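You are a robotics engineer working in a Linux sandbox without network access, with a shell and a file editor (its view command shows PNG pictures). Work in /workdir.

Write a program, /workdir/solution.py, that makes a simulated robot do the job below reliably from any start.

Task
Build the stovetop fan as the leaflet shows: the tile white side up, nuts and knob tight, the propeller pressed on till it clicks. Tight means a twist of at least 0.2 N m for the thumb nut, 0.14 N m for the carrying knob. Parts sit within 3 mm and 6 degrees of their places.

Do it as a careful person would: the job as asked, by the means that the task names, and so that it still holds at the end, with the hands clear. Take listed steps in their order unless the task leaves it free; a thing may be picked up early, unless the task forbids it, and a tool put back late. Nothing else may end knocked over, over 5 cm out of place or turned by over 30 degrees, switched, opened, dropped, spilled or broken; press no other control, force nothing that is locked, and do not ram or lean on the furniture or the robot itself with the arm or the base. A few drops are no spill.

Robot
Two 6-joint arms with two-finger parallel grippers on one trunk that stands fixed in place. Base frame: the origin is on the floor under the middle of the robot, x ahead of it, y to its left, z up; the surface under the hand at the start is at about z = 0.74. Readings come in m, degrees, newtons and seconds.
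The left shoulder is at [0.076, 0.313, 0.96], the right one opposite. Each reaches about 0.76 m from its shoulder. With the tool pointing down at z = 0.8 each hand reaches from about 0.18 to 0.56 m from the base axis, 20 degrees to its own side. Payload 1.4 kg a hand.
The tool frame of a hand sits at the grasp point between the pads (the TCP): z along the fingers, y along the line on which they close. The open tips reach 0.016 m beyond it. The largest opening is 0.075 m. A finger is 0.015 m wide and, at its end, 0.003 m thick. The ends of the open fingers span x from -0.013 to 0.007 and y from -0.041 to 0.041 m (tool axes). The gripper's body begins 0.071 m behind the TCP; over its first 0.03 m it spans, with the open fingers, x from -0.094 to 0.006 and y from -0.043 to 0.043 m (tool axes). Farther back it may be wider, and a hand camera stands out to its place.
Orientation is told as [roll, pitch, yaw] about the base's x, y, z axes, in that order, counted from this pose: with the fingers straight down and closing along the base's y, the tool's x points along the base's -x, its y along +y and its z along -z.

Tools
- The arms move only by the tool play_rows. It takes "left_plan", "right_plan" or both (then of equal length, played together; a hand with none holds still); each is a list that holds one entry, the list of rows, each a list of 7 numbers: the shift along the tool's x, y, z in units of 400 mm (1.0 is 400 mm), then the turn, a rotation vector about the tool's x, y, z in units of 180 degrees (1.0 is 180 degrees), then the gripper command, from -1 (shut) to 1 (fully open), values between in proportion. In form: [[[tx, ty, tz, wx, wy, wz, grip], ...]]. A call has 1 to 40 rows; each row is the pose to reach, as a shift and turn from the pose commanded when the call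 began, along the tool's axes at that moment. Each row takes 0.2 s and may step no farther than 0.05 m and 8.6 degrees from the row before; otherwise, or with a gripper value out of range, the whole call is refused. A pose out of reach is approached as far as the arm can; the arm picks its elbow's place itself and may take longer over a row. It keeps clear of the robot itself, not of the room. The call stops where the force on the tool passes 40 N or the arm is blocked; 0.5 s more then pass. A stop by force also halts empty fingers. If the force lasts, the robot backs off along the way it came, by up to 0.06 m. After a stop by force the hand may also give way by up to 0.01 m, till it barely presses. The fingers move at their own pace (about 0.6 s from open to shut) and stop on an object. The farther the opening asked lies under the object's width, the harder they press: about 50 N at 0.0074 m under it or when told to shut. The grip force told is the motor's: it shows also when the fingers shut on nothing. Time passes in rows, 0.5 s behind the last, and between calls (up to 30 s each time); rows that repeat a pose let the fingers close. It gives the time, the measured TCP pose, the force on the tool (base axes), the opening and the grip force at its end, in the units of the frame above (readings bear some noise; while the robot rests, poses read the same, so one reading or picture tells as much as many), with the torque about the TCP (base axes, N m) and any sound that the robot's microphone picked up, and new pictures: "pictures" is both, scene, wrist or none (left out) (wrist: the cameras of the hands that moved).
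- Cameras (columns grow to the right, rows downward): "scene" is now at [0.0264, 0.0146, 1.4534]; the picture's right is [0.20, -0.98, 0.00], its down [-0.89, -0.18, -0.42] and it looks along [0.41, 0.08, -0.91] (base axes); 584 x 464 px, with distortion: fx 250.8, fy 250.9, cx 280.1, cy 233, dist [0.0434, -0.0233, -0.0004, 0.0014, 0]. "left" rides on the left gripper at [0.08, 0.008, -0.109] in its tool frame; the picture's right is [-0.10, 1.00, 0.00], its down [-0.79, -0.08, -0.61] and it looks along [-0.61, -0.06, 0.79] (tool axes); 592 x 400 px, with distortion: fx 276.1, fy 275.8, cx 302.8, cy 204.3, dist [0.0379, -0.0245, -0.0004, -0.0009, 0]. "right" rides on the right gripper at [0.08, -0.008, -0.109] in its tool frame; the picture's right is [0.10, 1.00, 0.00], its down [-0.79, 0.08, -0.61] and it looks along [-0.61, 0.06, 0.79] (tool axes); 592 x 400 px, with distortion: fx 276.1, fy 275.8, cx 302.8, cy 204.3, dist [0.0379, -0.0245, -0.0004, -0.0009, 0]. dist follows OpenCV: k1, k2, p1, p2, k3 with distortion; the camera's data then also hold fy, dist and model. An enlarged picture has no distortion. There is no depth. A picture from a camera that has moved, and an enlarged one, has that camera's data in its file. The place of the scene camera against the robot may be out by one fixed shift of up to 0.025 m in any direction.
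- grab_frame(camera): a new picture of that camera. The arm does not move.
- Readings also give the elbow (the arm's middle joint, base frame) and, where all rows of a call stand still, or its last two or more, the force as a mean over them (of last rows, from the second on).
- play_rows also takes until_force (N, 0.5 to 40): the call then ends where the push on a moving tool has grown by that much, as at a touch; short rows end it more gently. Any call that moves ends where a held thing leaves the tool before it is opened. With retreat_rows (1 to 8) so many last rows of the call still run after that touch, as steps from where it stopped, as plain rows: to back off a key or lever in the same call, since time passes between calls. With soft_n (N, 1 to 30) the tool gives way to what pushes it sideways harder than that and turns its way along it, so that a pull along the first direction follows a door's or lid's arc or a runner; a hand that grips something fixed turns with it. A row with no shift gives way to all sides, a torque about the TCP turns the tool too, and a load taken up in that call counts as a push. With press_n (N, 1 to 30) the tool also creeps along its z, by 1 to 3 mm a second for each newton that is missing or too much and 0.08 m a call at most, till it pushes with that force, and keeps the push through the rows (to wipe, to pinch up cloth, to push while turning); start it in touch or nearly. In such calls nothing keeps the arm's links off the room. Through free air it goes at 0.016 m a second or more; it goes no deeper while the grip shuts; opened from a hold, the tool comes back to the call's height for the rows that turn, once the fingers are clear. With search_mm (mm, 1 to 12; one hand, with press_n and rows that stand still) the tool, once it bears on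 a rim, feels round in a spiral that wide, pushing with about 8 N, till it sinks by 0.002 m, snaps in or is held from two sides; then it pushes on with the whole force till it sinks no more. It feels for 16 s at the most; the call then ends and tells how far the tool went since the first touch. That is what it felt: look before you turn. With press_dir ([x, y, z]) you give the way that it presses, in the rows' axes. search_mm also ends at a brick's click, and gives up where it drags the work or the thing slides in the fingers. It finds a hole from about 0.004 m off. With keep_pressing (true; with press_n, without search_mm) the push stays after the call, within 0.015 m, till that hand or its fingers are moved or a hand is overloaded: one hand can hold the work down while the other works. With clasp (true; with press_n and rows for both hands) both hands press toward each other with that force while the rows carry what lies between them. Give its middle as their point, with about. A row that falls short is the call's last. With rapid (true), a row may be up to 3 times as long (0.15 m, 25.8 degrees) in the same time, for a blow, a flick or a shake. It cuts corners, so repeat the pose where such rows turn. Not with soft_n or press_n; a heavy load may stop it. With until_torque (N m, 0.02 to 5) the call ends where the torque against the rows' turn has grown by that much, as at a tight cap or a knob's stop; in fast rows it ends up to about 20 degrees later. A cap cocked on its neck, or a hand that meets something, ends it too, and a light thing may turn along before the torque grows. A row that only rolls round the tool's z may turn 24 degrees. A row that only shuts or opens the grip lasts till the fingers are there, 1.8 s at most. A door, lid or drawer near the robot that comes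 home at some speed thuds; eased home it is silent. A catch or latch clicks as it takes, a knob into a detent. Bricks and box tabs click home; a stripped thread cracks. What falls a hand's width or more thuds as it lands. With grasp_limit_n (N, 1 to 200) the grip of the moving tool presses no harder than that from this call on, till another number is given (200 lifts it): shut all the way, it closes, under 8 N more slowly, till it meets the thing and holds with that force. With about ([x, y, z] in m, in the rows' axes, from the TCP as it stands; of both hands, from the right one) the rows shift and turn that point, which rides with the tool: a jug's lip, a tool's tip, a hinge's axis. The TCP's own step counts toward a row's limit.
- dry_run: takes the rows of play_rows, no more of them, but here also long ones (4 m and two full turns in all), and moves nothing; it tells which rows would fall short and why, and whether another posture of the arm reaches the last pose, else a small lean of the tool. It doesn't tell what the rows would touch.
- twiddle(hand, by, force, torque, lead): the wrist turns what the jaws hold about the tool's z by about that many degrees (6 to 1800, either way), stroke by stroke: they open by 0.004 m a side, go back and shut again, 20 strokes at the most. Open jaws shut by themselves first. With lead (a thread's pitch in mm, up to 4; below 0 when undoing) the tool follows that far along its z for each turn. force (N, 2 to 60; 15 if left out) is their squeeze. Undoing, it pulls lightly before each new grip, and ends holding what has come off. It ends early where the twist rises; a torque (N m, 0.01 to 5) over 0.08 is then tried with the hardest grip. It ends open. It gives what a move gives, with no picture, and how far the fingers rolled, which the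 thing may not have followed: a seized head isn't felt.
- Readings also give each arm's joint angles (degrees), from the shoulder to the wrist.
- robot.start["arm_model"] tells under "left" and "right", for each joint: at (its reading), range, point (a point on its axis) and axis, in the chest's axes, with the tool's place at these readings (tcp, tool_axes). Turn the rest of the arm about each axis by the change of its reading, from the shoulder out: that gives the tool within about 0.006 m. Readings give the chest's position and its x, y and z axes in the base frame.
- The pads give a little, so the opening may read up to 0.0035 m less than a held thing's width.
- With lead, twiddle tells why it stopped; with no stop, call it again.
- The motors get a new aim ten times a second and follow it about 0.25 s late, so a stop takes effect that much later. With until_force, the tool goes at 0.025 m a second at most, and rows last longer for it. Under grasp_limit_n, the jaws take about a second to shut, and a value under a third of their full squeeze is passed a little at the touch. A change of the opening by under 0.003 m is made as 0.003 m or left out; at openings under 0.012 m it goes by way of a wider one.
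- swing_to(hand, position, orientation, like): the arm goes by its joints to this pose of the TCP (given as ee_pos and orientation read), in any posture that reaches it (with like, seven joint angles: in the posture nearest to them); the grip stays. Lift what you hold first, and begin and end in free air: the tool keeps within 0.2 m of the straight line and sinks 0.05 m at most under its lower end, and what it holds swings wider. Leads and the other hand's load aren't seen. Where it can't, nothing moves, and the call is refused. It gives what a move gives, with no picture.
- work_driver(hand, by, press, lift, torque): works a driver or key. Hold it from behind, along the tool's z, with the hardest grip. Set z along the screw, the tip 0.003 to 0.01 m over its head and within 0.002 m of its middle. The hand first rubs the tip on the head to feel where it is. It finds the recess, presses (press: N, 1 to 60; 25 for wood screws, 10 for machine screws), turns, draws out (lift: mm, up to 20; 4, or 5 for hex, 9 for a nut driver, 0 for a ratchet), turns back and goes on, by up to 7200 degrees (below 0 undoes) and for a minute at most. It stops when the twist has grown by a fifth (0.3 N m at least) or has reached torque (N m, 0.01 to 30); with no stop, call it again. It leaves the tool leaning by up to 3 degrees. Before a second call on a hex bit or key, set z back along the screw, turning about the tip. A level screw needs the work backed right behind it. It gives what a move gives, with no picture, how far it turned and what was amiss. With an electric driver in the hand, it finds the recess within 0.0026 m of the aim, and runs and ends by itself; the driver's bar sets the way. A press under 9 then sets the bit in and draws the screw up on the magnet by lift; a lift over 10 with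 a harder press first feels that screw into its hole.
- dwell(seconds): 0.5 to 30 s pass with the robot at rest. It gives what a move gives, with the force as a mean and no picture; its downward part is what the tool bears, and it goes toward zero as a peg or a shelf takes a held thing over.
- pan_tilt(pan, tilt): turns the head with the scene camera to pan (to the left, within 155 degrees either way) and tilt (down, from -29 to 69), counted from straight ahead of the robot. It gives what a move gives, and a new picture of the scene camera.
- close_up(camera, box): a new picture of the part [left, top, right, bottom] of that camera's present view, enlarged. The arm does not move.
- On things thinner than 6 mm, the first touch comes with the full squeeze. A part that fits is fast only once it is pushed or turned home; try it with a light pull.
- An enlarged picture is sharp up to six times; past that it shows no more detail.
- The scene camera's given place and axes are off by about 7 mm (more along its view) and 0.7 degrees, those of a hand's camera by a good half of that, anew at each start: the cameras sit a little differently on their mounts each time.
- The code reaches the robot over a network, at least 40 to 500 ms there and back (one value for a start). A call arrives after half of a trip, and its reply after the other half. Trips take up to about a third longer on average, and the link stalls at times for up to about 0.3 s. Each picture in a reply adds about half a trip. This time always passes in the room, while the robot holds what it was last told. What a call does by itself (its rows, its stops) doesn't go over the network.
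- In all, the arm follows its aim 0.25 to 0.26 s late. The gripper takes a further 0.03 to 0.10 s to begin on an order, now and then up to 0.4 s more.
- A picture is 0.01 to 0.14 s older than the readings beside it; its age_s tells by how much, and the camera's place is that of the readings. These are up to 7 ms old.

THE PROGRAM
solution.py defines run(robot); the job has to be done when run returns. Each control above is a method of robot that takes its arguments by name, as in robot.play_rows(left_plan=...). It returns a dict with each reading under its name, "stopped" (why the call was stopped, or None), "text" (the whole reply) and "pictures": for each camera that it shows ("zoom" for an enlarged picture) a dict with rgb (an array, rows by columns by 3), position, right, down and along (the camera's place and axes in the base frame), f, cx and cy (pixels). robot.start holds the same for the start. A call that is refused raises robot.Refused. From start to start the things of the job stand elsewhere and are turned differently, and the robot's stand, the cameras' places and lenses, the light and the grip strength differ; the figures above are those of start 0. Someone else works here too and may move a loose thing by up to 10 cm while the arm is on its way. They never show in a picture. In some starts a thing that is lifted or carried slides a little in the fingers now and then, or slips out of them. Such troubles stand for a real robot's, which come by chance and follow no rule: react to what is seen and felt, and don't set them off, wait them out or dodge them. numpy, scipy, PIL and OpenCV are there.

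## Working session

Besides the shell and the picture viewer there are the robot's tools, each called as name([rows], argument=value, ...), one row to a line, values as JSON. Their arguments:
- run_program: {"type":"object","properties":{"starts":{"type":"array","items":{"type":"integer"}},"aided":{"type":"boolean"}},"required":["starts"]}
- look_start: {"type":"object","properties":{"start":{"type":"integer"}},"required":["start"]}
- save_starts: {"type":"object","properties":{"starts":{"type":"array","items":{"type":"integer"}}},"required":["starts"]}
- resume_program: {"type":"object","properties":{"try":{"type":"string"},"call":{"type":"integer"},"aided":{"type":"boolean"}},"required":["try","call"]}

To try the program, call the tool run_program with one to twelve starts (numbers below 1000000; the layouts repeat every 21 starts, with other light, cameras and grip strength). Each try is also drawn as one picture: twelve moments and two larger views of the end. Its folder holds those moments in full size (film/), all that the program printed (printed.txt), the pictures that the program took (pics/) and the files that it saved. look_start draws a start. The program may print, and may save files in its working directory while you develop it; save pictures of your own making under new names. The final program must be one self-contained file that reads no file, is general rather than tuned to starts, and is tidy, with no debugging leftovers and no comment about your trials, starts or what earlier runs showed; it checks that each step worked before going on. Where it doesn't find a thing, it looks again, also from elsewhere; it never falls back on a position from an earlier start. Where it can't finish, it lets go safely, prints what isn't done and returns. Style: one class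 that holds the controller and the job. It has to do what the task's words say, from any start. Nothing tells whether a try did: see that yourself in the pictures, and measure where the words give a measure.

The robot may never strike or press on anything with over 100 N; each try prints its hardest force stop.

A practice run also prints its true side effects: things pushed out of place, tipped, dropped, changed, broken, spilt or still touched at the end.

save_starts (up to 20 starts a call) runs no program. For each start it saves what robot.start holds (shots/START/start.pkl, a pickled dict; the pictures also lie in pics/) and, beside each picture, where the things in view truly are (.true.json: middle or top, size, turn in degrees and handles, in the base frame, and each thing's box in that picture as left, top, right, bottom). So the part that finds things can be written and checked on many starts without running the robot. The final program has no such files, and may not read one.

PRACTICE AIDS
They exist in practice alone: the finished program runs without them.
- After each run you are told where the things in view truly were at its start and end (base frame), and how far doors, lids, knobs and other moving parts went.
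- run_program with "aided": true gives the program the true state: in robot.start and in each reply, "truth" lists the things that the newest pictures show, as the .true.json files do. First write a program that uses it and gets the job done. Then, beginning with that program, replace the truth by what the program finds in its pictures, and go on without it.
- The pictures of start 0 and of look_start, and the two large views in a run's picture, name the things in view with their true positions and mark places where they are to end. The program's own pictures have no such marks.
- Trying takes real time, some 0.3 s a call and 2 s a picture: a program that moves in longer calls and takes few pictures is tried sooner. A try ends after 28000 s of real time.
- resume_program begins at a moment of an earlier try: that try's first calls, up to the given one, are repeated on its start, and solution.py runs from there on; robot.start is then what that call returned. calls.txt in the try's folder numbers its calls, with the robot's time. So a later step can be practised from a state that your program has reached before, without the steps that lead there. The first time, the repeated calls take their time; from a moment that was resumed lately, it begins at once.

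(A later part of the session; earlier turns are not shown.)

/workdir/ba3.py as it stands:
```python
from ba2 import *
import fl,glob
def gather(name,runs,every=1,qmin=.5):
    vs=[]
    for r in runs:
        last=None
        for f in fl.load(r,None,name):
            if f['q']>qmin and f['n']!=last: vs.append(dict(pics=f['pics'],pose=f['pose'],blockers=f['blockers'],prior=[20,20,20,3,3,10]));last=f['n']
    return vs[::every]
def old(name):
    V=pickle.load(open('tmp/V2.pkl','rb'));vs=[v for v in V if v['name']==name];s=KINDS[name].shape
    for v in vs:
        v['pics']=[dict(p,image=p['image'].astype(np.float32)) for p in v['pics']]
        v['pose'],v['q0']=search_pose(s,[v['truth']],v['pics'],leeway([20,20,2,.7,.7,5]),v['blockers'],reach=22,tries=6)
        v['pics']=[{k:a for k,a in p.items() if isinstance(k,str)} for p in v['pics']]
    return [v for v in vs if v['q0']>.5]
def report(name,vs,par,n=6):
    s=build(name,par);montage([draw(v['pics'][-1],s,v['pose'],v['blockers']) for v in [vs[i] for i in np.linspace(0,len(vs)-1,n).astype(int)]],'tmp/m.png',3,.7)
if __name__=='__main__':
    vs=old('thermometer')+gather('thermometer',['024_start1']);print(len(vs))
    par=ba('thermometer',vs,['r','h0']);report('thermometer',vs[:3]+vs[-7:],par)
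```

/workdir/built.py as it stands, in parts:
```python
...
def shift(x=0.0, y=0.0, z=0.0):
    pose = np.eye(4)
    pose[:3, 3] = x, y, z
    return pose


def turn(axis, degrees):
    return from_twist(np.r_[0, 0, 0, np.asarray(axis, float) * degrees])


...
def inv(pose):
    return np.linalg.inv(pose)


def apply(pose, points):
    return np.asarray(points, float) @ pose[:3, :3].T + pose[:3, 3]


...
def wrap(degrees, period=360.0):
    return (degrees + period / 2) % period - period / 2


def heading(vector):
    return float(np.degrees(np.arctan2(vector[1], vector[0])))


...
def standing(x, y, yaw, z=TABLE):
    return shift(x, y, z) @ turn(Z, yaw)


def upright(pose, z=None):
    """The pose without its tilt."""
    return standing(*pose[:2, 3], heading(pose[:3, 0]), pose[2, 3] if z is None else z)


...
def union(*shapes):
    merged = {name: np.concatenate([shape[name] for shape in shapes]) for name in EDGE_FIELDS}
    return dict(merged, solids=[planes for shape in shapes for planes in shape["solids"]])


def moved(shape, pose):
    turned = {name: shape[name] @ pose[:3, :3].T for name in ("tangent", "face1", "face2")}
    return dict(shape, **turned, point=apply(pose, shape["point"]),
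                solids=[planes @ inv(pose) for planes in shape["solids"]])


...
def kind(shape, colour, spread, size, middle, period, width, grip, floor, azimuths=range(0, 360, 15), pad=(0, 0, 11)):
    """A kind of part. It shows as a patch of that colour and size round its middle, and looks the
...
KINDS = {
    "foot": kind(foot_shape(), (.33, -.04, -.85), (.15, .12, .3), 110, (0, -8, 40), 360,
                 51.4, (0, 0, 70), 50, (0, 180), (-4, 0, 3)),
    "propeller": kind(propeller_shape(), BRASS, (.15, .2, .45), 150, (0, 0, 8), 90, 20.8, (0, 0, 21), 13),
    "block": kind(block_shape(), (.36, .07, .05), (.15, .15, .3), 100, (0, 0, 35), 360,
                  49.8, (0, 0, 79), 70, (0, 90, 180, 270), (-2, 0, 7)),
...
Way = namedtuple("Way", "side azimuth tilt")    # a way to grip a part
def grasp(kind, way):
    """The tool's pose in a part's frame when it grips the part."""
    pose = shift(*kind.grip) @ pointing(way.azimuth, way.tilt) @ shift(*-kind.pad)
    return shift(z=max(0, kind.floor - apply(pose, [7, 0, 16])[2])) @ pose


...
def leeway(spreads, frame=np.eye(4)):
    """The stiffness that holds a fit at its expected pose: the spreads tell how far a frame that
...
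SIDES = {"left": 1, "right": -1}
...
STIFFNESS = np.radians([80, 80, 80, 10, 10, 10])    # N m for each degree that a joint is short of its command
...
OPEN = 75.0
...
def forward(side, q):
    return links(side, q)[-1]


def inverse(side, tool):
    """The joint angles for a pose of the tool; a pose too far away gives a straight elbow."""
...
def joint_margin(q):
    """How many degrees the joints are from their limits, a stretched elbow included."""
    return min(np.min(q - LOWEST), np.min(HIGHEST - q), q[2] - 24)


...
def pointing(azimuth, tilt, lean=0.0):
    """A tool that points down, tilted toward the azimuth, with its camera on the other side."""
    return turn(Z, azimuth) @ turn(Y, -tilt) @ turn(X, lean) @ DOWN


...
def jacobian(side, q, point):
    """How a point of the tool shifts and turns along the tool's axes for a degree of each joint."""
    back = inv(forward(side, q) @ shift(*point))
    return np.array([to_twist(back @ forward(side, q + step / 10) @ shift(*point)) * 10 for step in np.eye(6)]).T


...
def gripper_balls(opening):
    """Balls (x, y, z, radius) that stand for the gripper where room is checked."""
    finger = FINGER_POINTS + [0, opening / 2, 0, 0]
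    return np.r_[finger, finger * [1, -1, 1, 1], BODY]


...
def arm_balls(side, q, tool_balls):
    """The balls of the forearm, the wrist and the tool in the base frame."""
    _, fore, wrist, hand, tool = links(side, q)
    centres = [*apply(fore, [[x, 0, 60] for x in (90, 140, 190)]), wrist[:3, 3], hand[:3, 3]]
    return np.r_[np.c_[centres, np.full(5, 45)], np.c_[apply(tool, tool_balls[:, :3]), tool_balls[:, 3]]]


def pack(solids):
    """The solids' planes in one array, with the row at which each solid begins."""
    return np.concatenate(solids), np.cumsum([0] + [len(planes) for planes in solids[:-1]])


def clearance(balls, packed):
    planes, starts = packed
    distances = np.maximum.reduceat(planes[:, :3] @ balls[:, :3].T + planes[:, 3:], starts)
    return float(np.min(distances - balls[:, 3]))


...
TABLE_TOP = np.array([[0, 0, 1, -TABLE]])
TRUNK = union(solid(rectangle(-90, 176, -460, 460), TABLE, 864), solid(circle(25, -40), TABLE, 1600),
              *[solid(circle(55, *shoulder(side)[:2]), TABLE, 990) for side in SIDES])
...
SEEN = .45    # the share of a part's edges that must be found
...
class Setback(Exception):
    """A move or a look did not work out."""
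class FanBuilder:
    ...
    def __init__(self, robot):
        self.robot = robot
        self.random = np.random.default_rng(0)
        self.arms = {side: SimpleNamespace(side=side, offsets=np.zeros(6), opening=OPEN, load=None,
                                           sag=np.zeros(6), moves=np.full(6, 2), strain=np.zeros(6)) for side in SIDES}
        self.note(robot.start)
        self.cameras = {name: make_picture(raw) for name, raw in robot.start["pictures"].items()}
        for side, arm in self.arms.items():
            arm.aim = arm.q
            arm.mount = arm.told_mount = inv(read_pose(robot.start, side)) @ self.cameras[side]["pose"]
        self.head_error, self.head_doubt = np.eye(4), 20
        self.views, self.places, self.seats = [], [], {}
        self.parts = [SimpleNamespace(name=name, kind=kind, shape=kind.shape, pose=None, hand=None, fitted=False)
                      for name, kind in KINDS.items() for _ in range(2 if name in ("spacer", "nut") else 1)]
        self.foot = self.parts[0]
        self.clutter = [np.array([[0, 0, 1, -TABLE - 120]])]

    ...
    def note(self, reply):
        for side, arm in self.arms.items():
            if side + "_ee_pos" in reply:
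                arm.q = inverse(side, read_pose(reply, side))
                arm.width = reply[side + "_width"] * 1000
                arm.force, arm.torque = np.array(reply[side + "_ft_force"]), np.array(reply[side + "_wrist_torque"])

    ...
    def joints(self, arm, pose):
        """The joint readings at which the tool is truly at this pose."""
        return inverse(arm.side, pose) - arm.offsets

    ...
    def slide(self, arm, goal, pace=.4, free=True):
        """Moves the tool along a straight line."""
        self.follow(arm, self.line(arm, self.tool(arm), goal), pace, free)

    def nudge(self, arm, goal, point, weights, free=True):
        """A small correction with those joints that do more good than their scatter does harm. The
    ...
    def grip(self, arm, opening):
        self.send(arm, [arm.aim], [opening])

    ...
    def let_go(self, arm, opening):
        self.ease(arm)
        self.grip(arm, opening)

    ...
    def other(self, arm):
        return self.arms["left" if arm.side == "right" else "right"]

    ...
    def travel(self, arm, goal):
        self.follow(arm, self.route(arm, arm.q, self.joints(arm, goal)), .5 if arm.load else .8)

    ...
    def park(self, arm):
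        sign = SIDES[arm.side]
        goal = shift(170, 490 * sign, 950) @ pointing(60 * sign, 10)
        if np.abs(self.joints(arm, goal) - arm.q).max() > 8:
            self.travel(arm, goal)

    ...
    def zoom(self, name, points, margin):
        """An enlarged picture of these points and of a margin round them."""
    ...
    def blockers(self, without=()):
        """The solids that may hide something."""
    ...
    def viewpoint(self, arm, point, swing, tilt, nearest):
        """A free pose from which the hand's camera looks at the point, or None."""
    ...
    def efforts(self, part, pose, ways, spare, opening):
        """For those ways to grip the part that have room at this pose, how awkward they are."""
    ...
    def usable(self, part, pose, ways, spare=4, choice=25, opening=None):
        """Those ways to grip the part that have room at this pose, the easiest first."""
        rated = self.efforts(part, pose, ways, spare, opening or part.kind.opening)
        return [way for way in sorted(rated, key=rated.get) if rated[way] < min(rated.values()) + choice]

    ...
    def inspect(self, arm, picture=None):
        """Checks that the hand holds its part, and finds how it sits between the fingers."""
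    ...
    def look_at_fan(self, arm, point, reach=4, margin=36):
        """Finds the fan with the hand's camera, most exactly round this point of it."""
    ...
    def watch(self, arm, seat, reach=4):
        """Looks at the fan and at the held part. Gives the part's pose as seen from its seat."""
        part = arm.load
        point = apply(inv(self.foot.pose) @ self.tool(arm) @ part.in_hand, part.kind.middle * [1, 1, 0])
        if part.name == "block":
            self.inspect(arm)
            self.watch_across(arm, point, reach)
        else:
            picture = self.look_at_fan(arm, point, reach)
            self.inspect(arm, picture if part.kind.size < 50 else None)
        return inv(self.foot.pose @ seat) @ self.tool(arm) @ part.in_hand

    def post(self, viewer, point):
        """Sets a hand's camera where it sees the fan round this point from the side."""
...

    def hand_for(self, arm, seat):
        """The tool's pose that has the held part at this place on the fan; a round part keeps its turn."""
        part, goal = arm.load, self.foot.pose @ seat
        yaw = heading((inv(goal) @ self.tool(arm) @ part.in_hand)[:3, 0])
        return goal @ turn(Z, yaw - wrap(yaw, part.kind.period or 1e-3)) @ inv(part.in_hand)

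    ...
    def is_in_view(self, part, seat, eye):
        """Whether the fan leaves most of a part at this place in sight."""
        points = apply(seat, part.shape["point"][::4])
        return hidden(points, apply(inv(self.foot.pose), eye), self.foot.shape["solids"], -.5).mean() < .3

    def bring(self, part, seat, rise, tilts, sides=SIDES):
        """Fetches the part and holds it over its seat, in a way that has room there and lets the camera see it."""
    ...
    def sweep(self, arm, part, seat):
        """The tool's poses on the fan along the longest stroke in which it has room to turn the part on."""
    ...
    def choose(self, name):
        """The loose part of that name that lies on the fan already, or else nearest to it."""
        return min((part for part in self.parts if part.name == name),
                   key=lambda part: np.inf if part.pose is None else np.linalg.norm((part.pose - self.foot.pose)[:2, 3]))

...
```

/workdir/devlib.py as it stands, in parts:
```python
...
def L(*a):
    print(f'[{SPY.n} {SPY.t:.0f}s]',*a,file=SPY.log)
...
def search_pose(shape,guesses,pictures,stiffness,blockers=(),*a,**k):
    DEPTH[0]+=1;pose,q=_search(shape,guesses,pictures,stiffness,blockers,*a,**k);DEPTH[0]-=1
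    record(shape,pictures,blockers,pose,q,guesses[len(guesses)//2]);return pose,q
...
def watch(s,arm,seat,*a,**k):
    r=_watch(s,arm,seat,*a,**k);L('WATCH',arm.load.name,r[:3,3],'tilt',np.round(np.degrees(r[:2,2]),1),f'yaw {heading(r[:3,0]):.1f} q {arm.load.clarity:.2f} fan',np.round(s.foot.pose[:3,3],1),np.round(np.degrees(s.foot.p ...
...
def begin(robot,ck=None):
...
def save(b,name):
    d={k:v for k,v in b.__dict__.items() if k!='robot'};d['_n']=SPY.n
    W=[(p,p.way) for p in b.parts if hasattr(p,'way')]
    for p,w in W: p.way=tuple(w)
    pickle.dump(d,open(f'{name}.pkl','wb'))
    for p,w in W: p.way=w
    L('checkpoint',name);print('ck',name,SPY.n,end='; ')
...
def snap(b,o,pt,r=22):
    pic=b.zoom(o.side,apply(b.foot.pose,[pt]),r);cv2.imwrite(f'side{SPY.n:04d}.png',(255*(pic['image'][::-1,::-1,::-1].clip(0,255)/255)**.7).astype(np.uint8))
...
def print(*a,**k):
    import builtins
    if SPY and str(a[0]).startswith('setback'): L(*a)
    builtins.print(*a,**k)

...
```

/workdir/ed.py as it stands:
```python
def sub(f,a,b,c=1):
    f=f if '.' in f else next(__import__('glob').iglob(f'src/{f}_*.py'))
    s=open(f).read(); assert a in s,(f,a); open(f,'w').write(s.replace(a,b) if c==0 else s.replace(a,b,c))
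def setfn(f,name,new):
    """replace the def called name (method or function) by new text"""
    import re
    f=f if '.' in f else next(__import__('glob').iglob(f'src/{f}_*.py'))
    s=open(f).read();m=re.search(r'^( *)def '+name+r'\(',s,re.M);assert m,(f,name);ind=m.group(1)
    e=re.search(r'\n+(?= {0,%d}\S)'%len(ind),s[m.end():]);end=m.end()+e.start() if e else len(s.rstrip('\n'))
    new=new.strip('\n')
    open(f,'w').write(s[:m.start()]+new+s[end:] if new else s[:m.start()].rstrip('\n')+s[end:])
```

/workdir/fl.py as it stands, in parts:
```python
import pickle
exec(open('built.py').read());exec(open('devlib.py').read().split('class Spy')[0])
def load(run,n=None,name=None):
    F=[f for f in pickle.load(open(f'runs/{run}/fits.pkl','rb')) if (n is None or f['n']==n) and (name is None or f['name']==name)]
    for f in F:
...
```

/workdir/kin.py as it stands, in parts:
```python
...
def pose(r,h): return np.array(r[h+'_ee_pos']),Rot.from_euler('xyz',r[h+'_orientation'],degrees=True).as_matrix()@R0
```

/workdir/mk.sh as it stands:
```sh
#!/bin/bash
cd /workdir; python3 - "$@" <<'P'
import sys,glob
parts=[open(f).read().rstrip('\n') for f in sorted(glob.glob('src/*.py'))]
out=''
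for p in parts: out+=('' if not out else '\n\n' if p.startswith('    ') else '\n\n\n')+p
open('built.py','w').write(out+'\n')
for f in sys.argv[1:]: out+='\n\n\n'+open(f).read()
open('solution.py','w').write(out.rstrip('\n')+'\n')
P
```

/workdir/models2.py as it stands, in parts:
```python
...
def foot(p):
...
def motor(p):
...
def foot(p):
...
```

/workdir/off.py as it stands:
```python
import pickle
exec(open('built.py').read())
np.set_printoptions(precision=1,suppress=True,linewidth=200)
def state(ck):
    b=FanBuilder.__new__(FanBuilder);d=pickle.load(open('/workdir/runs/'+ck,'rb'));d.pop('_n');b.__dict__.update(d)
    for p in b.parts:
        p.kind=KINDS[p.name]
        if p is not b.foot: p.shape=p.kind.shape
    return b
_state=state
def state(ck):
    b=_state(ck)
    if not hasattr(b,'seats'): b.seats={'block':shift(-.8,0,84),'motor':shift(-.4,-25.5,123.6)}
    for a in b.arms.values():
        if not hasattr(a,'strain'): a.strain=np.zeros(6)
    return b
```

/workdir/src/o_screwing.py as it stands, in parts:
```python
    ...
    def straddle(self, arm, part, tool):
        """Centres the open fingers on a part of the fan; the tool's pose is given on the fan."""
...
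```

```bash
cd /workdir; cat > site_eval.py <<'E'
from off import *
import sys
b=state('050_start1/motor.pkl')
for a in b.arms.values(): a.offsets=np.zeros(6)
b.clutter=[]
mk=lambda n:SimpleNamespace(name=n,kind=KINDS[n],shape=KINDS[n].shape,pose=None,hand=None,fitted=False)
fan=b.foot;b.parts=[fan]
S=dict(thermometer=shift(0,-58,8),tile=shift(0,0,74),s1=shift(60,0,74),s2=shift(-60,0,74),block=shift(0,0,84),n1=shift(60,0,90.6),n2=shift(-60,0,90.6),knob=shift(0,0,175.5),motor=shift(0,-26.4,123.6))
N=dict(s1='spacer',s2='spacer',n1='nut',n2='nut')
T=dict(thermometer=(35,40),tile=(0,10,20),s1=(0,10,20),s2=(0,10,20),block=(0,10),n1=(0,10),n2=(0,10),knob=(0,10),motor=(40,45))
R=dict(thermometer=5,tile=2,s1=29,s2=29,block=19,n1=12,n2=12,knob=9,motor=28)
TR=pack([TABLE_TOP]+TRUNK['solids'])
def strain(side,q,F,pt):
    lev=jacobian(side,q,pt)[:3].T*180/np.pi/1000
    return lev@(F@forward(side,q)[:3,:3])/STIFFNESS
def ev(site):
    fan.shape=KINDS['foot'].shape;fan.pose=site;o=[]
    e=b.efforts(fan,site,b.ways(fan),8,75);o.append('foot '+' '.join(f"{s[0]}{min([v for w,v in e.items() if w.side==s],default=99):.0f}" for s in SIDES))
    for k,seat in S.items():
        p=mk(N.get(k,k));entry=seat@shift(z=R[k]+4)
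        ways=[w for w in b.ways(p,T[k]) if b.is_in_view(p,entry,(fan.pose@entry@grasp(p.kind,w)@b.arms[w.side].mount)[:3,3])]
        e=b.efforts(p,fan.pose@seat,ways,6,p.kind.width+8)
        s=k[:3]+' '+' '.join(f"{s[0]}{min(v for w,v in e.items() if w.side==s):.0f}" for s in SIDES if any(w.side==s for w in e))
        if p.name in('nut','knob'):
            sw={side:b.sweep(a,p,seat@shift(z=2.5)) for side,a in b.arms.items()};side=max(sw,key=lambda s:len(sw[s]))
            cc=[]
            for t in sw[side]:
                q=inverse(side,fan.pose@t);cc.append(clearance(arm_balls(side,q+strain(side,q,-12*Z,p.kind.pad),gripper_balls(30)),pack(TRUNK['solids'])))
            s+=f" sw {side[0]}{len(sw[side])} c{min(cc,default=0):.0f}"
            fan.pose=fan.pose@turn(Z,-2.3)
        o.append(s);fan.shape=union(fan.shape,moved(p.shape,seat))
    K=KINDS['propeller'];seat=shift(0,-57,138.6)@turn(X,90);front='right' if abs(heading(site[:3,0]))<90 else 'left';rear='left' if front=='right' else 'right'
    def one(side,T,F,pt,op,back):
        q=inverse(side,T);s=strain(side,q,F,pt);qs=[q,inverse(side,back)]
        m=min(map(joint_margin,qs));c=min(clearance(arm_balls(side,x,gripper_balls(op)),TR) for x in qs+[q+s])
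        return (np.abs(s[3:]).max()+2*max(0,12-m)+max(0,25-c)+3*max(0,3-joint_margin(q+s)),round(m),round(c),round(np.abs(s[3:]).max()))
    F=fan.pose[:3,1]*25
    f=min((one(front,fan.pose@seat@grasp(K,Way(front,az,t)),F,K.pad,21,fan.pose@seat@shift(z=25)@grasp(K,Way(front,az,t))),az,t) for az in range(45,136,15) for t in (0,-10,-20,-30))
    r=min((one(rear,fan.pose@shift(0,16,138)@pointing(-90,t)@shift(0,0,-8),-F,[0,0,8],75,fan.pose@shift(0,40,138)@pointing(-90,t)@shift(0,0,-8)),t) for t in (40,50,60,70,80))
    o.append(f'P {f[0][1:]}{f[1:]} R {r[0][1:]}{r[1]}')
    return ' | '.join(o)
if __name__=='__main__':
  for s in eval(sys.argv[1]): print(s,ev(standing(*s)),flush=True)
E
python3 site_eval.py "[(300,70,-15),(330,20,0),(330,20,7),(330,60,0),(330,60,-8),(330,100,0),(330,100,10),(360,60,0),(360,100,10),(300,60,0),(300,20,5),(330,-20,-8),(330,-60,180),(330,-60,194),(330,-20,187)]"
```

```text
(300, 70, -15) foot l3 r8 | the r36 | til l3 r8 | s1 l1 r10 | s2 l1 r1 | blo l4 r14 | n1 l1 r28 sw l17 c73 | n2 l27 r7 sw r10 c-5 | kno l11 r27 sw l25 c74 | mot r43 | P (21, -2, 15)(45, -30) R (16, 52, 21)50
(330, 20, 0) foot l5 r6 | the r38 | til l5 r5 | s1 l3 r9 | s2 l1 r0 | blo l16 r16 | n1 l9 r14 sw l17 c105 | n2 l10 r9 sw r6 c9 | kno l11 r19 sw l25 c100 | mot r48 | P (12, 55, 6)(75, -10) R (17, 76, 11)70
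(330, 20, 7) foot l6 r5 | the r40 | til l4 r5 | s1 l0 r10 | s2 l0 r0 | blo l15 r16 | n1 l7 r17 sw l17 c105 | n2 l9 r10 sw l6 c11 | kno l11 r19 sw l25 c100 | mot r50 | P (11, 55, 7)(105, -10) R (13, 52, 5)80
(330, 60, 0) foot l5 r6 | the r37 | til l5 r10 | s1 l1 r10 | s2 l0 r0 | blo l10 r23 | n1 l0 r28 sw l17 c105 | n2 l11 r9 sw r6 c5 | kno l11 sw l25 c98 | mot r47 | P (12, 58, 5)(45, -10) R (14, 76, 13)70
(330, 60, -8) foot l4 r7 | the r36 | til l4 r8 | s1 l0 r11 | s2 l1 r1 | blo l10 r20 | n1 l0 r22 sw l17 c104 | n2 l18 r8 sw r8 c4 | kno l10 sw l25 c98 | mot r45 | P (12, 38, 8)(60, -10) R (20, 82, 18)60
(330, 100, 0) foot l4 r18 | the r37 | til l4 r15 | s1 l0 r21 | s2 l0 r8 | blo l5 | n1 l0 sw l17 c105 | n2 l11 r13 sw r7 c0 | kno l10 sw l25 c93 | mot r46 | P (18, 58, 6)(45, -10) R (21, 85, 18)60
(330, 100, 10) foot l5 r16 | the r39 | til l5 r16 | s1 l1 r21 | s2 l1 r6 | blo l5 | n1 l0 sw l17 c104 | n2 l10 r10 sw l5 c13 | kno l10 sw l25 c93 | mot r49 | P (14, 55, 6)(75, -10) R (15, 76, 13)70
(360, 60, 0) foot l4 r11 | the r38 | til l4 r16 | s1 l3 r18 | s2 l0 r3 | blo l15 | n1 l9 sw l17 c135 | n2 l11 r9 sw r6 c14 | kno l11 sw l25 c126 | mot r48 | P (14, 61, 6)(60, -10) R (25, 102, 17)60
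(360, 100, 10) foot l5 r16 | the r39 | til l5 r20 | s1 l1 r21 | s2 l1 r9 | blo l10 | n1 l0 sw l17 c134 | n2 l10 r13 sw l4 c23 | kno l11 sw l25 c117 | mot r49 | P (12, 55, 6)(75, -10) R (15, 76, 13)70
(300, 60, 0) foot l5 r7 | the r37 | til l5 r4 | s1 l1 r11 | s2 l1 r0 | blo l5 r16 | n1 l0 r17 sw l17 c75 | n2 l10 r9 sw r7 c-4 | kno l11 r23 sw l25 c75 | mot r47 | P (13, 28, 5)(45, -10) R (14, 59, 13)70
(300, 20, 5) foot l6 r6 | the r39 | til l4 r5 | s1 l0 r6 | s2 l0 r1 | blo l12 r16 | n1 l1 r10 sw l17 c75 | n2 l9 r9 sw l6 c-0 | kno l11 r15 sw l25 c81 | mot r49 | P (11, 53, 5)(90, -10) R (12, 52, 5)80
(330, -20, -8) foot l5 r6 | the r38 | til l5 r4 | s1 l10 r0 | s2 l0 r0 | blo l16 r15 | n1 l18 r7 sw r17 c104 | n2 l11 r9 sw r7 c11 | kno l20 r11 sw r25 c102 | mot r47 | P (14, 48, 9)(60, -20) R (16, 75, 12)70
(330, -60, 180) foot l6 r5 | the l37 | til l10 r5 | s1 l0 r0 | s2 l10 r1 | blo l23 r10 | n1 l9 r10 sw l6 c5 | n2 r0 sw r17 c105 | kno r10 sw r25 c106 | mot l50 | P (12, 61, 8)(60, -10) R (12, 52, 5)80
(330, -60, 194) foot l8 r3 | the l36 | til l8 r3 | s1 l1 r0 | s2 l10 r1 | blo l19 r10 | n1 l8 r27 sw l9 c4 | n2 l19 r1 sw r17 c104 | kno r10 sw r25 c106 | mot l47 | P (12, 57, 5)(135, -10) R (25, 86, 17)60
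(330, -20, 187) foot l7 r4 | the l37 | til l4 r4 | s1 l0 r0 | s2 l8 r5 | blo l15 r15 | n1 l9 r11 sw l7 c8 | n2 l12 r9 sw r17 c105 | kno l20 r11 sw r25 c102 | mot l50 | P (11, 55, 7)(75, -10) R (12, 52, 5)80
```

```bash
cd /workdir; python3 site_eval.py "[(330,70,-35),(330,70,-45),(330,30,-40),(330,0,-40),(330,0,-50),(360,0,-45),(360,40,-45),(330,40,-55),(380,0,-55),(330,-40,-45),(330,0,230),(330,0,220)]" | sed 's/| P.*//'
```

```text
(330, 70, -35) foot l1 r10 | the r35 | til l1 r10 | s1 l1 r10 | s2 l1 r10 | blo l6 r17 | n1 l3 r23 sw l17 c94 | n2  sw r11 c6 | kno l10 sw l25 c105 | mot r41 
(330, 70, -45) foot l1 r10 | the r36 | til l1 r9 | s1 l0 r9 | s2 l1 r10 | blo l6 r19 | n1 l4 r15 sw l17 c88 | n2 r21 sw r11 c20 | kno l11 sw l25 c105 | mot l76 r44 
(330, 30, -40) foot l1 r10 | the r38 | til l1 r0 | s1 l6 r2 | s2 l1 r2 | blo l11 r10 | n1 l13 r7 sw l17 c91 | n2 r10 sw r14 c10 | kno l10 r22 sw l25 c103 | mot r42 
(330, 0, -40) foot l1 r10 | the r39 | til l1 r0 | s1 l10 r1 | s2 l1 r1 | blo l11 r10 | n1 l24 r4 sw r14 c91 | n2 r5 sw r14 c9 | kno l15 r15 sw l25 c101 | mot r41 
(330, 0, -50) foot l0 r10 | the r39 | til l0 r1 | s1 l10 r0 | s2 l0 r0 | blo l10 r11 | n1 r6 sw r12 c84 | n2 r4 sw r16 c13 | kno l15 r15 sw l25 c101 | mot l76 r44 
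(360, 0, -45) foot l0 r11 | the r35 | til l0 r0 | s1 l10 r1 | s2 l0 r1 | blo l10 r10 | n1 r6 sw r13 c118 | n2 r8 sw r14 c29 | kno l21 r21 sw l19 c129 | mot r42 
(360, 40, -45) foot l0 r10 | the r36 | til l0 r10 | s1 l9 r8 | s2 l1 r9 | blo l11 r16 | n1 l21 r17 sw r13 c118 | n2 r31 sw r11 c26 | kno l14 sw l25 c126 | mot l72 r43 
(330, 40, -55) foot l1 r9 | the r37 | til l1 r5 | s1 l3 r1 | s2 l0 r8 | blo l12 r12 | n1 l9 r7 sw l17 c83 | n2 r11 sw r14 c12 | kno l10 r25 sw l25 c103 | mot l56 r46 
(380, 0, -55) foot l1 r10 | the l58 r36 | til l7 r7 | s1 l11 r3 | s2 l0 r8 | blo l12 r11 | n1 r7 sw r12 c132 | n2 r21 sw r15 c54 | kno l26 r26 sw r6 c132 | mot l56 r44 
(330, -40, -45) foot l1 r10 | the r39 | til l4 r0 | s1 l11 r1 | s2 l1 r1 | blo l11 r10 | n1 r4 sw r14 c87 | n2 r4 sw r14 c12 | kno l24 r10 sw r25 c103 | mot r42 
(330, 0, 230) foot l10 r0 | the l39 | til l1 r0 | s1 l0 r0 | s2 l0 r10 | blo l11 r10 | n1 l4 sw l15 c13 | n2 l5 sw l12 c86 | kno l15 r15 sw l25 c101 | mot l40 
(330, 0, 220) foot l10 r1 | the l39 | til l0 r1 | s1 l1 r1 | s2 l1 r10 | blo l10 r11 | n1 l5 sw l13 c9 | n2 l4 r23 sw l14 c92 | kno l15 r15 sw l25 c101 | mot l42 
```

```bash
cd /workdir
cat > src/o_z_pressing.py <<'E'
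    # ------------------------------------------------------------ the propeller

    def swivel(self, yaw):
        """Turns the fan on the spot by its fins."""
        fan, block, seat = self.foot, self.block, self.seats["block"]
        ways = [way for way in self.ways(block, [0]) if way.azimuth % 180]
        angle = wrap(yaw - heading(fan.pose[:3, 0]))
        ways = self.usable(block, fan.pose @ seat, ways, 6, 100)
        way = max(ways, key=lambda way: joint_margin(self.joints(
            self.arms[way.side], fan.pose @ turn(Z, angle) @ seat @ grasp(block.kind, way))))
        arm, tool = self.arms[way.side], seat @ grasp(block.kind, way)
        self.park(self.other(arm))
        self.grip(arm, OPEN)
        self.travel(arm, fan.pose @ shift(z=50) @ tool)
        self.look_at_fan(arm, seat[:3, 3], 15)
        self.slide(arm, fan.pose @ tool, free=False)
        self.straddle(arm, block, tool)
        self.grip(arm, 0)
        self.slide(arm, fan.pose @ turn(Z, angle) @ inv(fan.pose) @ self.tool(arm), .3, False)
        fan.pose = upright(self.tool(arm) @ inv(tool), fan.pose[2, 3])
        self.let_go(arm, OPEN)
        self.slide(arm, shift(z=50) @ self.tool(arm))
        self.look_at_fan(arm, seat[:3, 3], 15)

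    def brace(self, arm, seat):
        """Grips the fins from behind, in line with this seat."""
        fan, block = self.foot, self.block
        tools = [shift(0, 18, seat[2, 3]) @ pointing(-90, tilt) @ shift(*-block.kind.pad) for tilt in (80, 70, 60)]
        tool = max(tools, key=lambda tool: min(10, joint_margin(self.joints(arm, fan.pose @ tool))))
        self.grip(arm, OPEN)
        self.travel(arm, fan.pose @ shift(y=40) @ tool)
        self.look_at_fan(arm, tool[:3, 3], 15)
        self.slide(arm, fan.pose @ tool, free=False)
        self.straddle(arm, block, tool)
        self.grip(arm, 0)
        if abs(arm.width - block.kind.width) > 5:
            raise Setback("the fingers do not hold the fins")
E
mv src/o_screwing.py src/o_a_screwing.py
python3 - <<'E'
from ed import *
sub('k','''        self.foot = self.parts[0]
''','''        self.foot, self.block = self.choose("foot"), self.choose("block")
''')
sub('k','self.foot, self.block = self.choose("foot"), self.choose("block")','self.foot, _, self.block, *_ = self.parts')
sub('devlib.py','''    for a in b.arms.values():
        if not hasattr(a,'strain')''','''    if not hasattr(b,'block'): b.block=SimpleNamespace(name='block',kind=KINDS['block'],shape=KINDS['block'].shape,pose=None,hand=None,fitted=True)
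    b.block.kind=KINDS['block']
    if hasattr(b.block,'way'): b.block.way=Way(*b.block.way)
    for a in b.arms.values():
        if not hasattr(a,'strain')''')
sub('devlib.py',"W=[(p,p.way) for p in b.parts if hasattr(p,'way')]","W=[(p,p.way) for p in b.parts+[b.block] if hasattr(p,'way')]")
E
cat > dev_b.py <<'E'
@guarded
def run(robot):
    b=begin(robot,'050_start1/motor.pkl');b.note(robot.start)
    r=b.rear;f=b.front
    b.swivel(0);L('fan',b.foot.pose[:3,3],heading(b.foot.pose[:3,0]))
    save(b,'swivel')
    p=b.parts[1];seat=b.seats['motor']@shift(0,-31.5,15)@turn(X,90)
    b.park(r)
    b.bring(p,seat,12,(-10,-20),[f.side])
    L('way',tuple(p.way),f.q)
    save(b,'over')
    keep=b.foot.pose
    for sw,ti in((60,30),(40,10),(-50,30)):
        t=b.viewpoint(r,apply(keep,[0,-80,138]),sw,ti,170)
        if t is None: continue
        b.travel(r,t);b.look_at_fan(r,[0,-40,138],15);snap(b,r,[0,-80,138],30)
    b.foot.pose=keep
    b.brace(r,seat)
    b.watch(f,seat)
    save(b,'braced')
E
./mk.sh devlib.py dev_b.py
```

```text
(no output)
```

resume_program(try="050_start1", call=1366)

```text
start 1: the program ran to its end; ended at 2544 s after 62 calls; force stops 0; side effects: fan sink is still touched; fan wheel is still touched; picture: runs/051_start1/film.png
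truly, at the start (base frame, m): fan foot middle [0.314, -0.025, 0.791], turned -60.0 degrees; round thermometer middle [0.57, -0.135, 0.747], turned -151.0 degrees; thermo tile middle [0.479, 0.093, 0.745], turned -38.0 degrees; finned block middle [0.587, 0.217, 0.79], turned -105.0 degrees; fan motor middle [0.453, -0.207, 0.755], turned -101.0 degrees; insulating spacer middle [0.545, 0.029, 0.745], turned 3.0 degrees; insulating spacer middle [0.477, 0.157, 0.745], turned 69.0 degrees; thumb nut middle [0.508, -0.279, 0.747], turned -176.0 degrees; thumb nut middle [0.381, -0.318, 0.747], turned 40.0 degrees; carrying knob middle [0.672, -0.027, 0.754], turned -23.0 degrees; propeller middle [0.539, -0.455, 0.755], turned 47.0 degrees
truly, at the end (base frame, m): fan foot middle [0.303, 0.054, 0.791], turned -3.0 degrees; round thermometer middle [0.302, 0.014, 0.755], turned -98.0 degrees; thermo tile middle [0.304, 0.072, 0.819], turned -2.0 degrees; finned block middle [0.303, 0.068, 0.874], turned -3.0 degrees; fan motor middle [0.302, 0.023, 0.878], turned -3.0 degrees; insulating spacer middle [0.245, 0.075, 0.819], turned -17.0 degrees; insulating spacer middle [0.364, 0.069, 0.819], turned 54.0 degrees; thumb nut middle [0.364, 0.069, 0.838], turned -175.0 degrees; thumb nut middle [0.244, 0.075, 0.838], turned 158.0 degrees; carrying knob middle [0.304, 0.071, 0.93], turned 41.0 degrees; propeller middle [0.299, -0.038, 0.876], turned 33.0 degrees
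ck swivel 1384; ck over 1405; ck braced 1428;
```

```bash
cd /workdir; grep -v "  mv" runs/051_start1/log.txt | cut -c1-190; ls runs/051_start1 runs/051_start1/fits
```

```text
[1371 2429s]   fit fan q=0.65 at [295.07  65.68 738.8 ] yaw -23.6 tilt 0.4 d [ 0.3  -0.79 -5.14 -0.66 -1.17 -1.13]
[1371 2429s]   fit fan q=0.65 at [295.04  65.61 738.76] yaw -23.6 tilt 0.4 d [ 0.22 -0.8  -5.2   0.04 -0.38 -1.15]
[1374 2435s]   fit fan q=0.68 at [295.22  66.09 739.18] yaw -23.5 tilt 0.7 d [-0.02  0.51  0.43  0.13 -0.25  0.16]
[1377 2438s]   fit fan q=0.68 at [294.67  66.5  739.02] yaw -23.5 tilt 0.6 d [-0.67  0.15 -0.16  0.09  0.11  0.  ]
[1384 2450s]   fit fan q=0.62 at [296.74  63.45 738.72] yaw -3.5 tilt 0.4 d [ 1.   -5.11 -0.3  -0.02 -0.36 -0.93]
[1384 2450s]   fit fan q=0.62 at [296.74  63.4  738.7 ] yaw -3.5 tilt 0.4 d [ 1.   -5.16 -0.32 -0.03 -0.36 -0.92]
[1384 2450s] fan [296.74  63.4  738.7 ] -3.522675840927197
[1384 2450s] checkpoint swivel
[1385 2460s] PICK propeller ('right', 15, -10) [ 517.51 -462.38]
[1388 2467s]   fit propeller q=0.79 at [ 520.75 -473.54  742.21] yaw 46.2 tilt 1.2 d [ -5.7  -10.1   -7.01  -0.04   0.79   0.22]
[1390 2470s]   fit propeller q=0.79 at [ 519.85 -471.15  740.77] yaw 46.3 tilt 1.4 d [ 1.12  2.3  -1.41  0.    0.19  0.14]
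[1392 2473s]   fit propeller q=0.81 at [ 520.03 -470.61  740.38] yaw 46.3 tilt 1.3 d [ 0.53  0.24 -0.38  0.09 -0.13  0.05]
[1394 2475s]   fit propeller q=0.82 at [ 520.86 -470.72  740.76] yaw 46.4 tilt 1.2 d [ 0.48 -0.67  0.39 -0.11 -0.08  0.03]
[1396 2477s]   fit propeller q=0.82 at [ 520.79 -470.93  740.69] yaw 46.3 tilt 1.3 d [-0.2  -0.1  -0.07  0.01  0.06 -0.1 ]
[1398 2479s]   fit propeller q=0.82 at [ 521.64 -471.46  742.36] yaw 46.4 tilt 1.2 d [-0.29  0.47  1.57  0.88  1.41  0.57]
[1400 2482s]   fit propeller q=0.82 at [ 522.   -469.7   785.61] yaw 46.3 tilt 1.6 d [ 0.03 -0.04 -0.13 -0.    0.21  0.  ]
[1404 2496s]   fit fan q=0.69 at [296.43  64.5  742.2 ] yaw -3.2 tilt 1.0 d [-0.36  1.08  3.51  0.99  0.29  0.28]
[1404 2496s]   fit fan q=0.69 at [296.43  64.51 742.2 ] yaw -3.2 tilt 1.0 d [-0.38  1.09  3.5   0.96 -0.07  0.28]
[1405 2496s]   fit propeller q=0.64 at [289.03 -33.86 872.2 ] yaw 37.1 tilt 89.2 d [ 0.02 -0.27 -0.28 -0.16  0.33  0.2 ]
[1405 2496s]   fit propeller q=0.64 at [289.02 -33.87 872.2 ] yaw 37.2 tilt 89.2 d [ 0.01 -0.26 -0.27 -0.15  0.33  0.2 ]
[1405 2496s]   fit propeller q=0.64 at [289.02 -33.87 872.19] yaw 38.5 tilt 89.2 d [ 0.01 -0.26 -0.27 -0.08  0.35  0.22]
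[1405 2496s] WATCH propeller [-1.26 -6.96 39.43] tilt [-1.5  1.8] yaw 89.0 q 0.64 fan [296.4  64.5 742.2] [0.1 1. ]
[1405 2496s] way ('right', 15, -10) [ 23.29  17.76 166.38 -80.99  31.39 -20.44]
[1405 2496s] checkpoint over
[1408 2509s]   fit fan q=0.64 at [296.01  60.29 741.66] yaw -3.0 tilt 0.8 d [-0.18 -4.25 -0.47 -1.53 -0.54  0.27]
[1408 2509s]   fit fan q=0.64 at [296.01  60.29 741.66] yaw -3.0 tilt 0.8 d [-0.18 -4.24 -0.54 -0.57 -0.61  0.26]
[1413 2522s]   fit fan q=0.44 at [293.68  51.15 736.64] yaw -2.0 tilt 2.6 d [-1.91 -9.19 -5.09 -1.7  -0.67  0.93]
[1413 2522s]   fit fan q=0.70 at [295.02  65.84 737.44] yaw -3.1 tilt 0.5 d [-1.27  5.49 -4.22  0.1  -0.54 -0.09]
[1418 2530s]   fit fan q=0.19 at [303.86  56.39 743.51] yaw -6.0 tilt 3.5 d [ 7.88 -7.66  1.43 -1.76 -3.37 -2.71]
[1418 2530s]   fit fan q=0.63 at [289.37  63.55 737.28] yaw -4.8 tilt 0.2 d [-6.99 -1.36 -4.92 -0.05 -0.22 -1.57]
[1421 2537s]   fit fan q=0.56 at [292.15  65.31 738.7 ] yaw -4.2 tilt 1.1 d [ 2.63  1.99  1.41  0.82 -0.57  0.62]
[1424 2540s]   fit fan q=0.56 at [292.76  65.03 738.66] yaw -4.1 tilt 1.0 d [ 0.62 -0.24 -0.05 -0.23 -0.05  0.14]
[1427 2543s]   fit fan q=0.64 at [296.18  63.61 741.79] yaw -4.0 tilt 0.4 d [ 3.56 -1.15  3.09 -0.12  0.91  0.02]
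[1428 2543s]   fit propeller q=0.69 at [289.72 -33.13 876.11] yaw 68.2 tilt 89.5 d [-0.01 -0.02  0.2  -0.25 -0.13  0.21]
[1428 2543s] WATCH propeller [ 0.59 -3.57 38.97] tilt [-0.8  0.9] yaw 89.9 q 0.69 fan [296.2  63.6 741.8] [-0.1  0.4]
[1428 2543s] checkpoint braced
runs/051_start1:
braced.pkl
calls.txt
film
film.png
fits
fits.pkl
kd.pkl
log.txt
over.pkl
pics
printed.txt
side1409.png
side1414.png
solution.py
swivel.pkl

runs/051_start1/fits:
1371_fan0.jpg
1371_fan1.jpg
1374_fan0.jpg
1374_fan1.jpg
1377_fan0.jpg
1377_fan1.jpg
1384_fan0.jpg
1384_fan1.jpg
1388_propeller0.jpg
1390_propeller0.jpg
1392_propeller0.jpg
1394_propeller0.jpg
1396_propeller0.jpg
1398_propeller0.jpg
1400_propeller0.jpg
1404_fan0.jpg
1404_fan1.jpg
1405_propeller0.jpg
1408_fan0.jpg
1408_fan1.jpg
1413_fan0.jpg
1413_fan1.jpg
1418_fan0.jpg
1418_fan1.jpg
1421_fan0.jpg
1421_fan1.jpg
1424_fan0.jpg
1424_fan1.jpg
1427_fan0.jpg
1427_fan1.jpg
1428_propeller0.jpg
```

```bash
cd /workdir; R=runs/051_start1; python3 mont.py tmp/m.png 3 0.85 $R/fits/1396_propeller0.jpg $R/fits/1427_fan0.jpg $R/fits/1427_fan1.jpg $R/fits/1428_propeller0.jpg $R/side1409.png $R/side1414.png $R/fits/1424_fan0.jpg $R/film/11* 
```

```text
(no output)
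```

View /workdir/tmp/m.png

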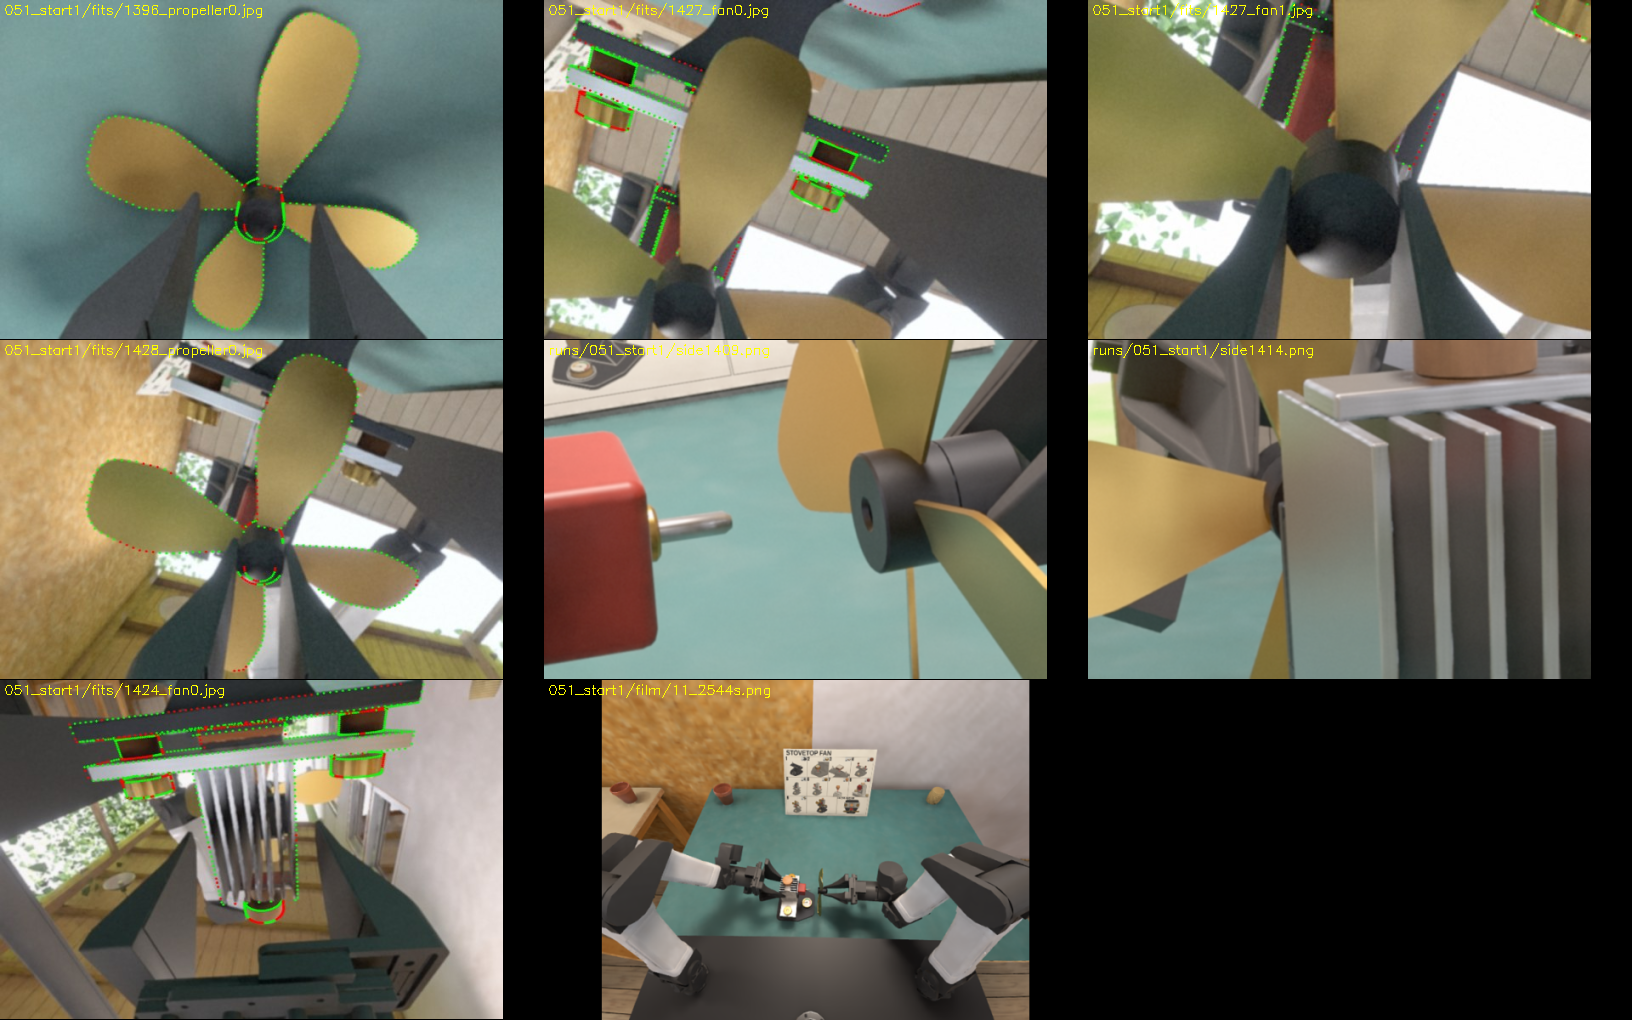

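```bash
cd /workdir; python3 -c "
import cv2
a=cv2.imread('runs/051_start1/side1409.png');cv2.imwrite('tmp/m.png',cv2.resize(a[120:300,100:460],None,fx=3,fy=3,interpolation=cv2.INTER_CUBIC))"; python3 - <<'E'
import cv2,glob
print(glob.glob('/workdir/runs/00*/pics/*')[:5])
E
grep -n "" ba3.py | head -60
```

```text
['/workdir/runs/007_start1/pics/147_right.json', '/workdir/runs/007_start1/pics/136_right.png', '/workdir/runs/007_start1/pics/321_left.json', '/workdir/runs/007_start1/pics/312_left.png', '/workdir/runs/007_start1/pics/273_left.json']
1:from ba2 import *
2:import fl,glob
3:def gather(name,runs,every=1,qmin=.5):
4:    vs=[]
5:    for r in runs:
6:        last=None
7:        for f in fl.load(r,None,name):
8:            if f['q']>qmin and f['n']!=last: vs.append(dict(pics=f['pics'],pose=f['pose'],blockers=f['blockers'],prior=[20,20,20,3,3,10]));last=f['n']
9:    return vs[::every]
10:def old(name):
11:    V=pickle.load(open('tmp/V2.pkl','rb'));vs=[v for v in V if v['name']==name];s=KINDS[name].shape
12:    for v in vs:
13:        v['pics']=[dict(p,image=p['image'].astype(np.float32)) for p in v['pics']]
14:        v['pose'],v['q0']=search_pose(s,[v['truth']],v['pics'],leeway([20,20,2,.7,.7,5]),v['blockers'],reach=22,tries=6)
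15:        v['pics']=[{k:a for k,a in p.items() if isinstance(k,str)} for p in v['pics']]
16:    return [v for v in vs if v['q0']>.5]
17:def report(name,vs,par,n=6):
18:    s=build(name,par);montage([draw(v['pics'][-1],s,v['pose'],v['blockers']) for v in [vs[i] for i in np.linspace(0,len(vs)-1,n).astype(int)]],'tmp/m.png',3,.7)
19:if __name__=='__main__':
20:    vs=old('thermometer')+gather('thermometer',['024_start1']);print(len(vs))
21:    par=ba('thermometer',vs,['r','h0']);report('thermometer',vs[:3]+vs[-7:],par)
```

View /workdir/tmp/m.png

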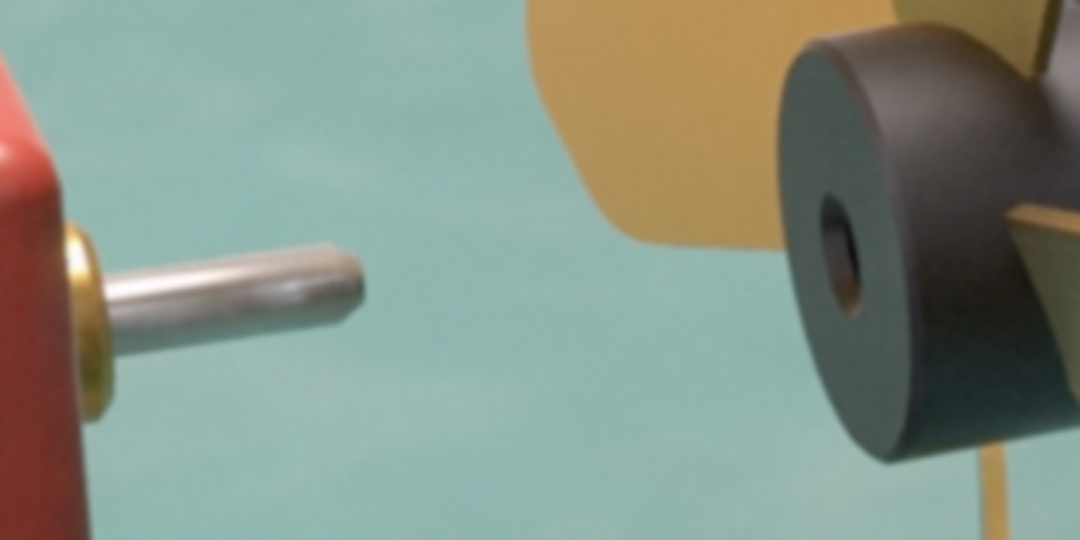

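```bash
cd /workdir; python3 - <<'E'
from ed import *
sub('n','''            self.inspect(arm, picture if part.kind.size < 50 else None)
''','''            self.inspect(arm, picture if part.kind.size < 50 else None)
        if part.name == "propeller":
            self.watch_from_above(arm, seat)
''')
sub('n','''    def hand_for(''','''    def watch_from_above(self, arm, seat):
        """The blades hide the shaft from the hand, so the scene camera corrects what lies across its view."""
        fan, part = self.foot, arm.load
        held, picture = self.tool(arm) @ part.in_hand, self.zoom("scene", apply(fan.pose @ seat, [[0, 0, -8]]), 70)
        axes = shift(*held[:3, 3] - picture["pose"][:3, 3]) @ picture["pose"]
        poses = []
        for thing, pose in ((fan, fan.pose), (part, held)):
            stiffness = leeway([9, 9, .1, .7, .7, 2], inv(pose) @ axes)
            pose, quality = search_pose(thing.shape, [pose], [picture], stiffness, self.blockers([thing]), 15, 2)
            if quality < SEEN - .1:
                raise Setback(f"the {thing.name} does not show from above")
            poses.append(pose)
        fan.pose = held @ inv(poses[1]) @ poses[0]

    def hand_for(''')
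E
cat > dev_b.py <<'E'
@guarded
def run(robot):
    b=begin(robot,'051_start1/braced.pkl');b.note(robot.start)
    r=b.rear;f=b.front
    p=f.load;seat=b.seats['motor']@shift(0,-31.5,15)@turn(X,90)
    pt=p.in_hand[:3,3]
    def aim(z,n=8):
        for k in range(n):
            e=b.watch(f,seat)[:3,3]-[0,0,z]
            if np.hypot(*e[:2])<.5 and abs(e[2])<1.2: break
            A=(b.foot.pose@seat)[:3,:3].T
            b.nudge(f,b.hand_for(f,seat@shift(z=z)),pt,np.diag([1,1,.4,.4,.4,.1])@np.kron(np.eye(2),A))
    b.slide(f,b.hand_for(f,seat@shift(z=20)))
    aim(15)
    save(b,'aimed')
    for z in (11,8,5):
        b.slide(f,b.hand_for(f,seat@shift(z=z)),.15,False);b.watch(f,seat)
    save(b,'touch')
E
./mk.sh devlib.py dev_b.py
```

```text
(no output)
```

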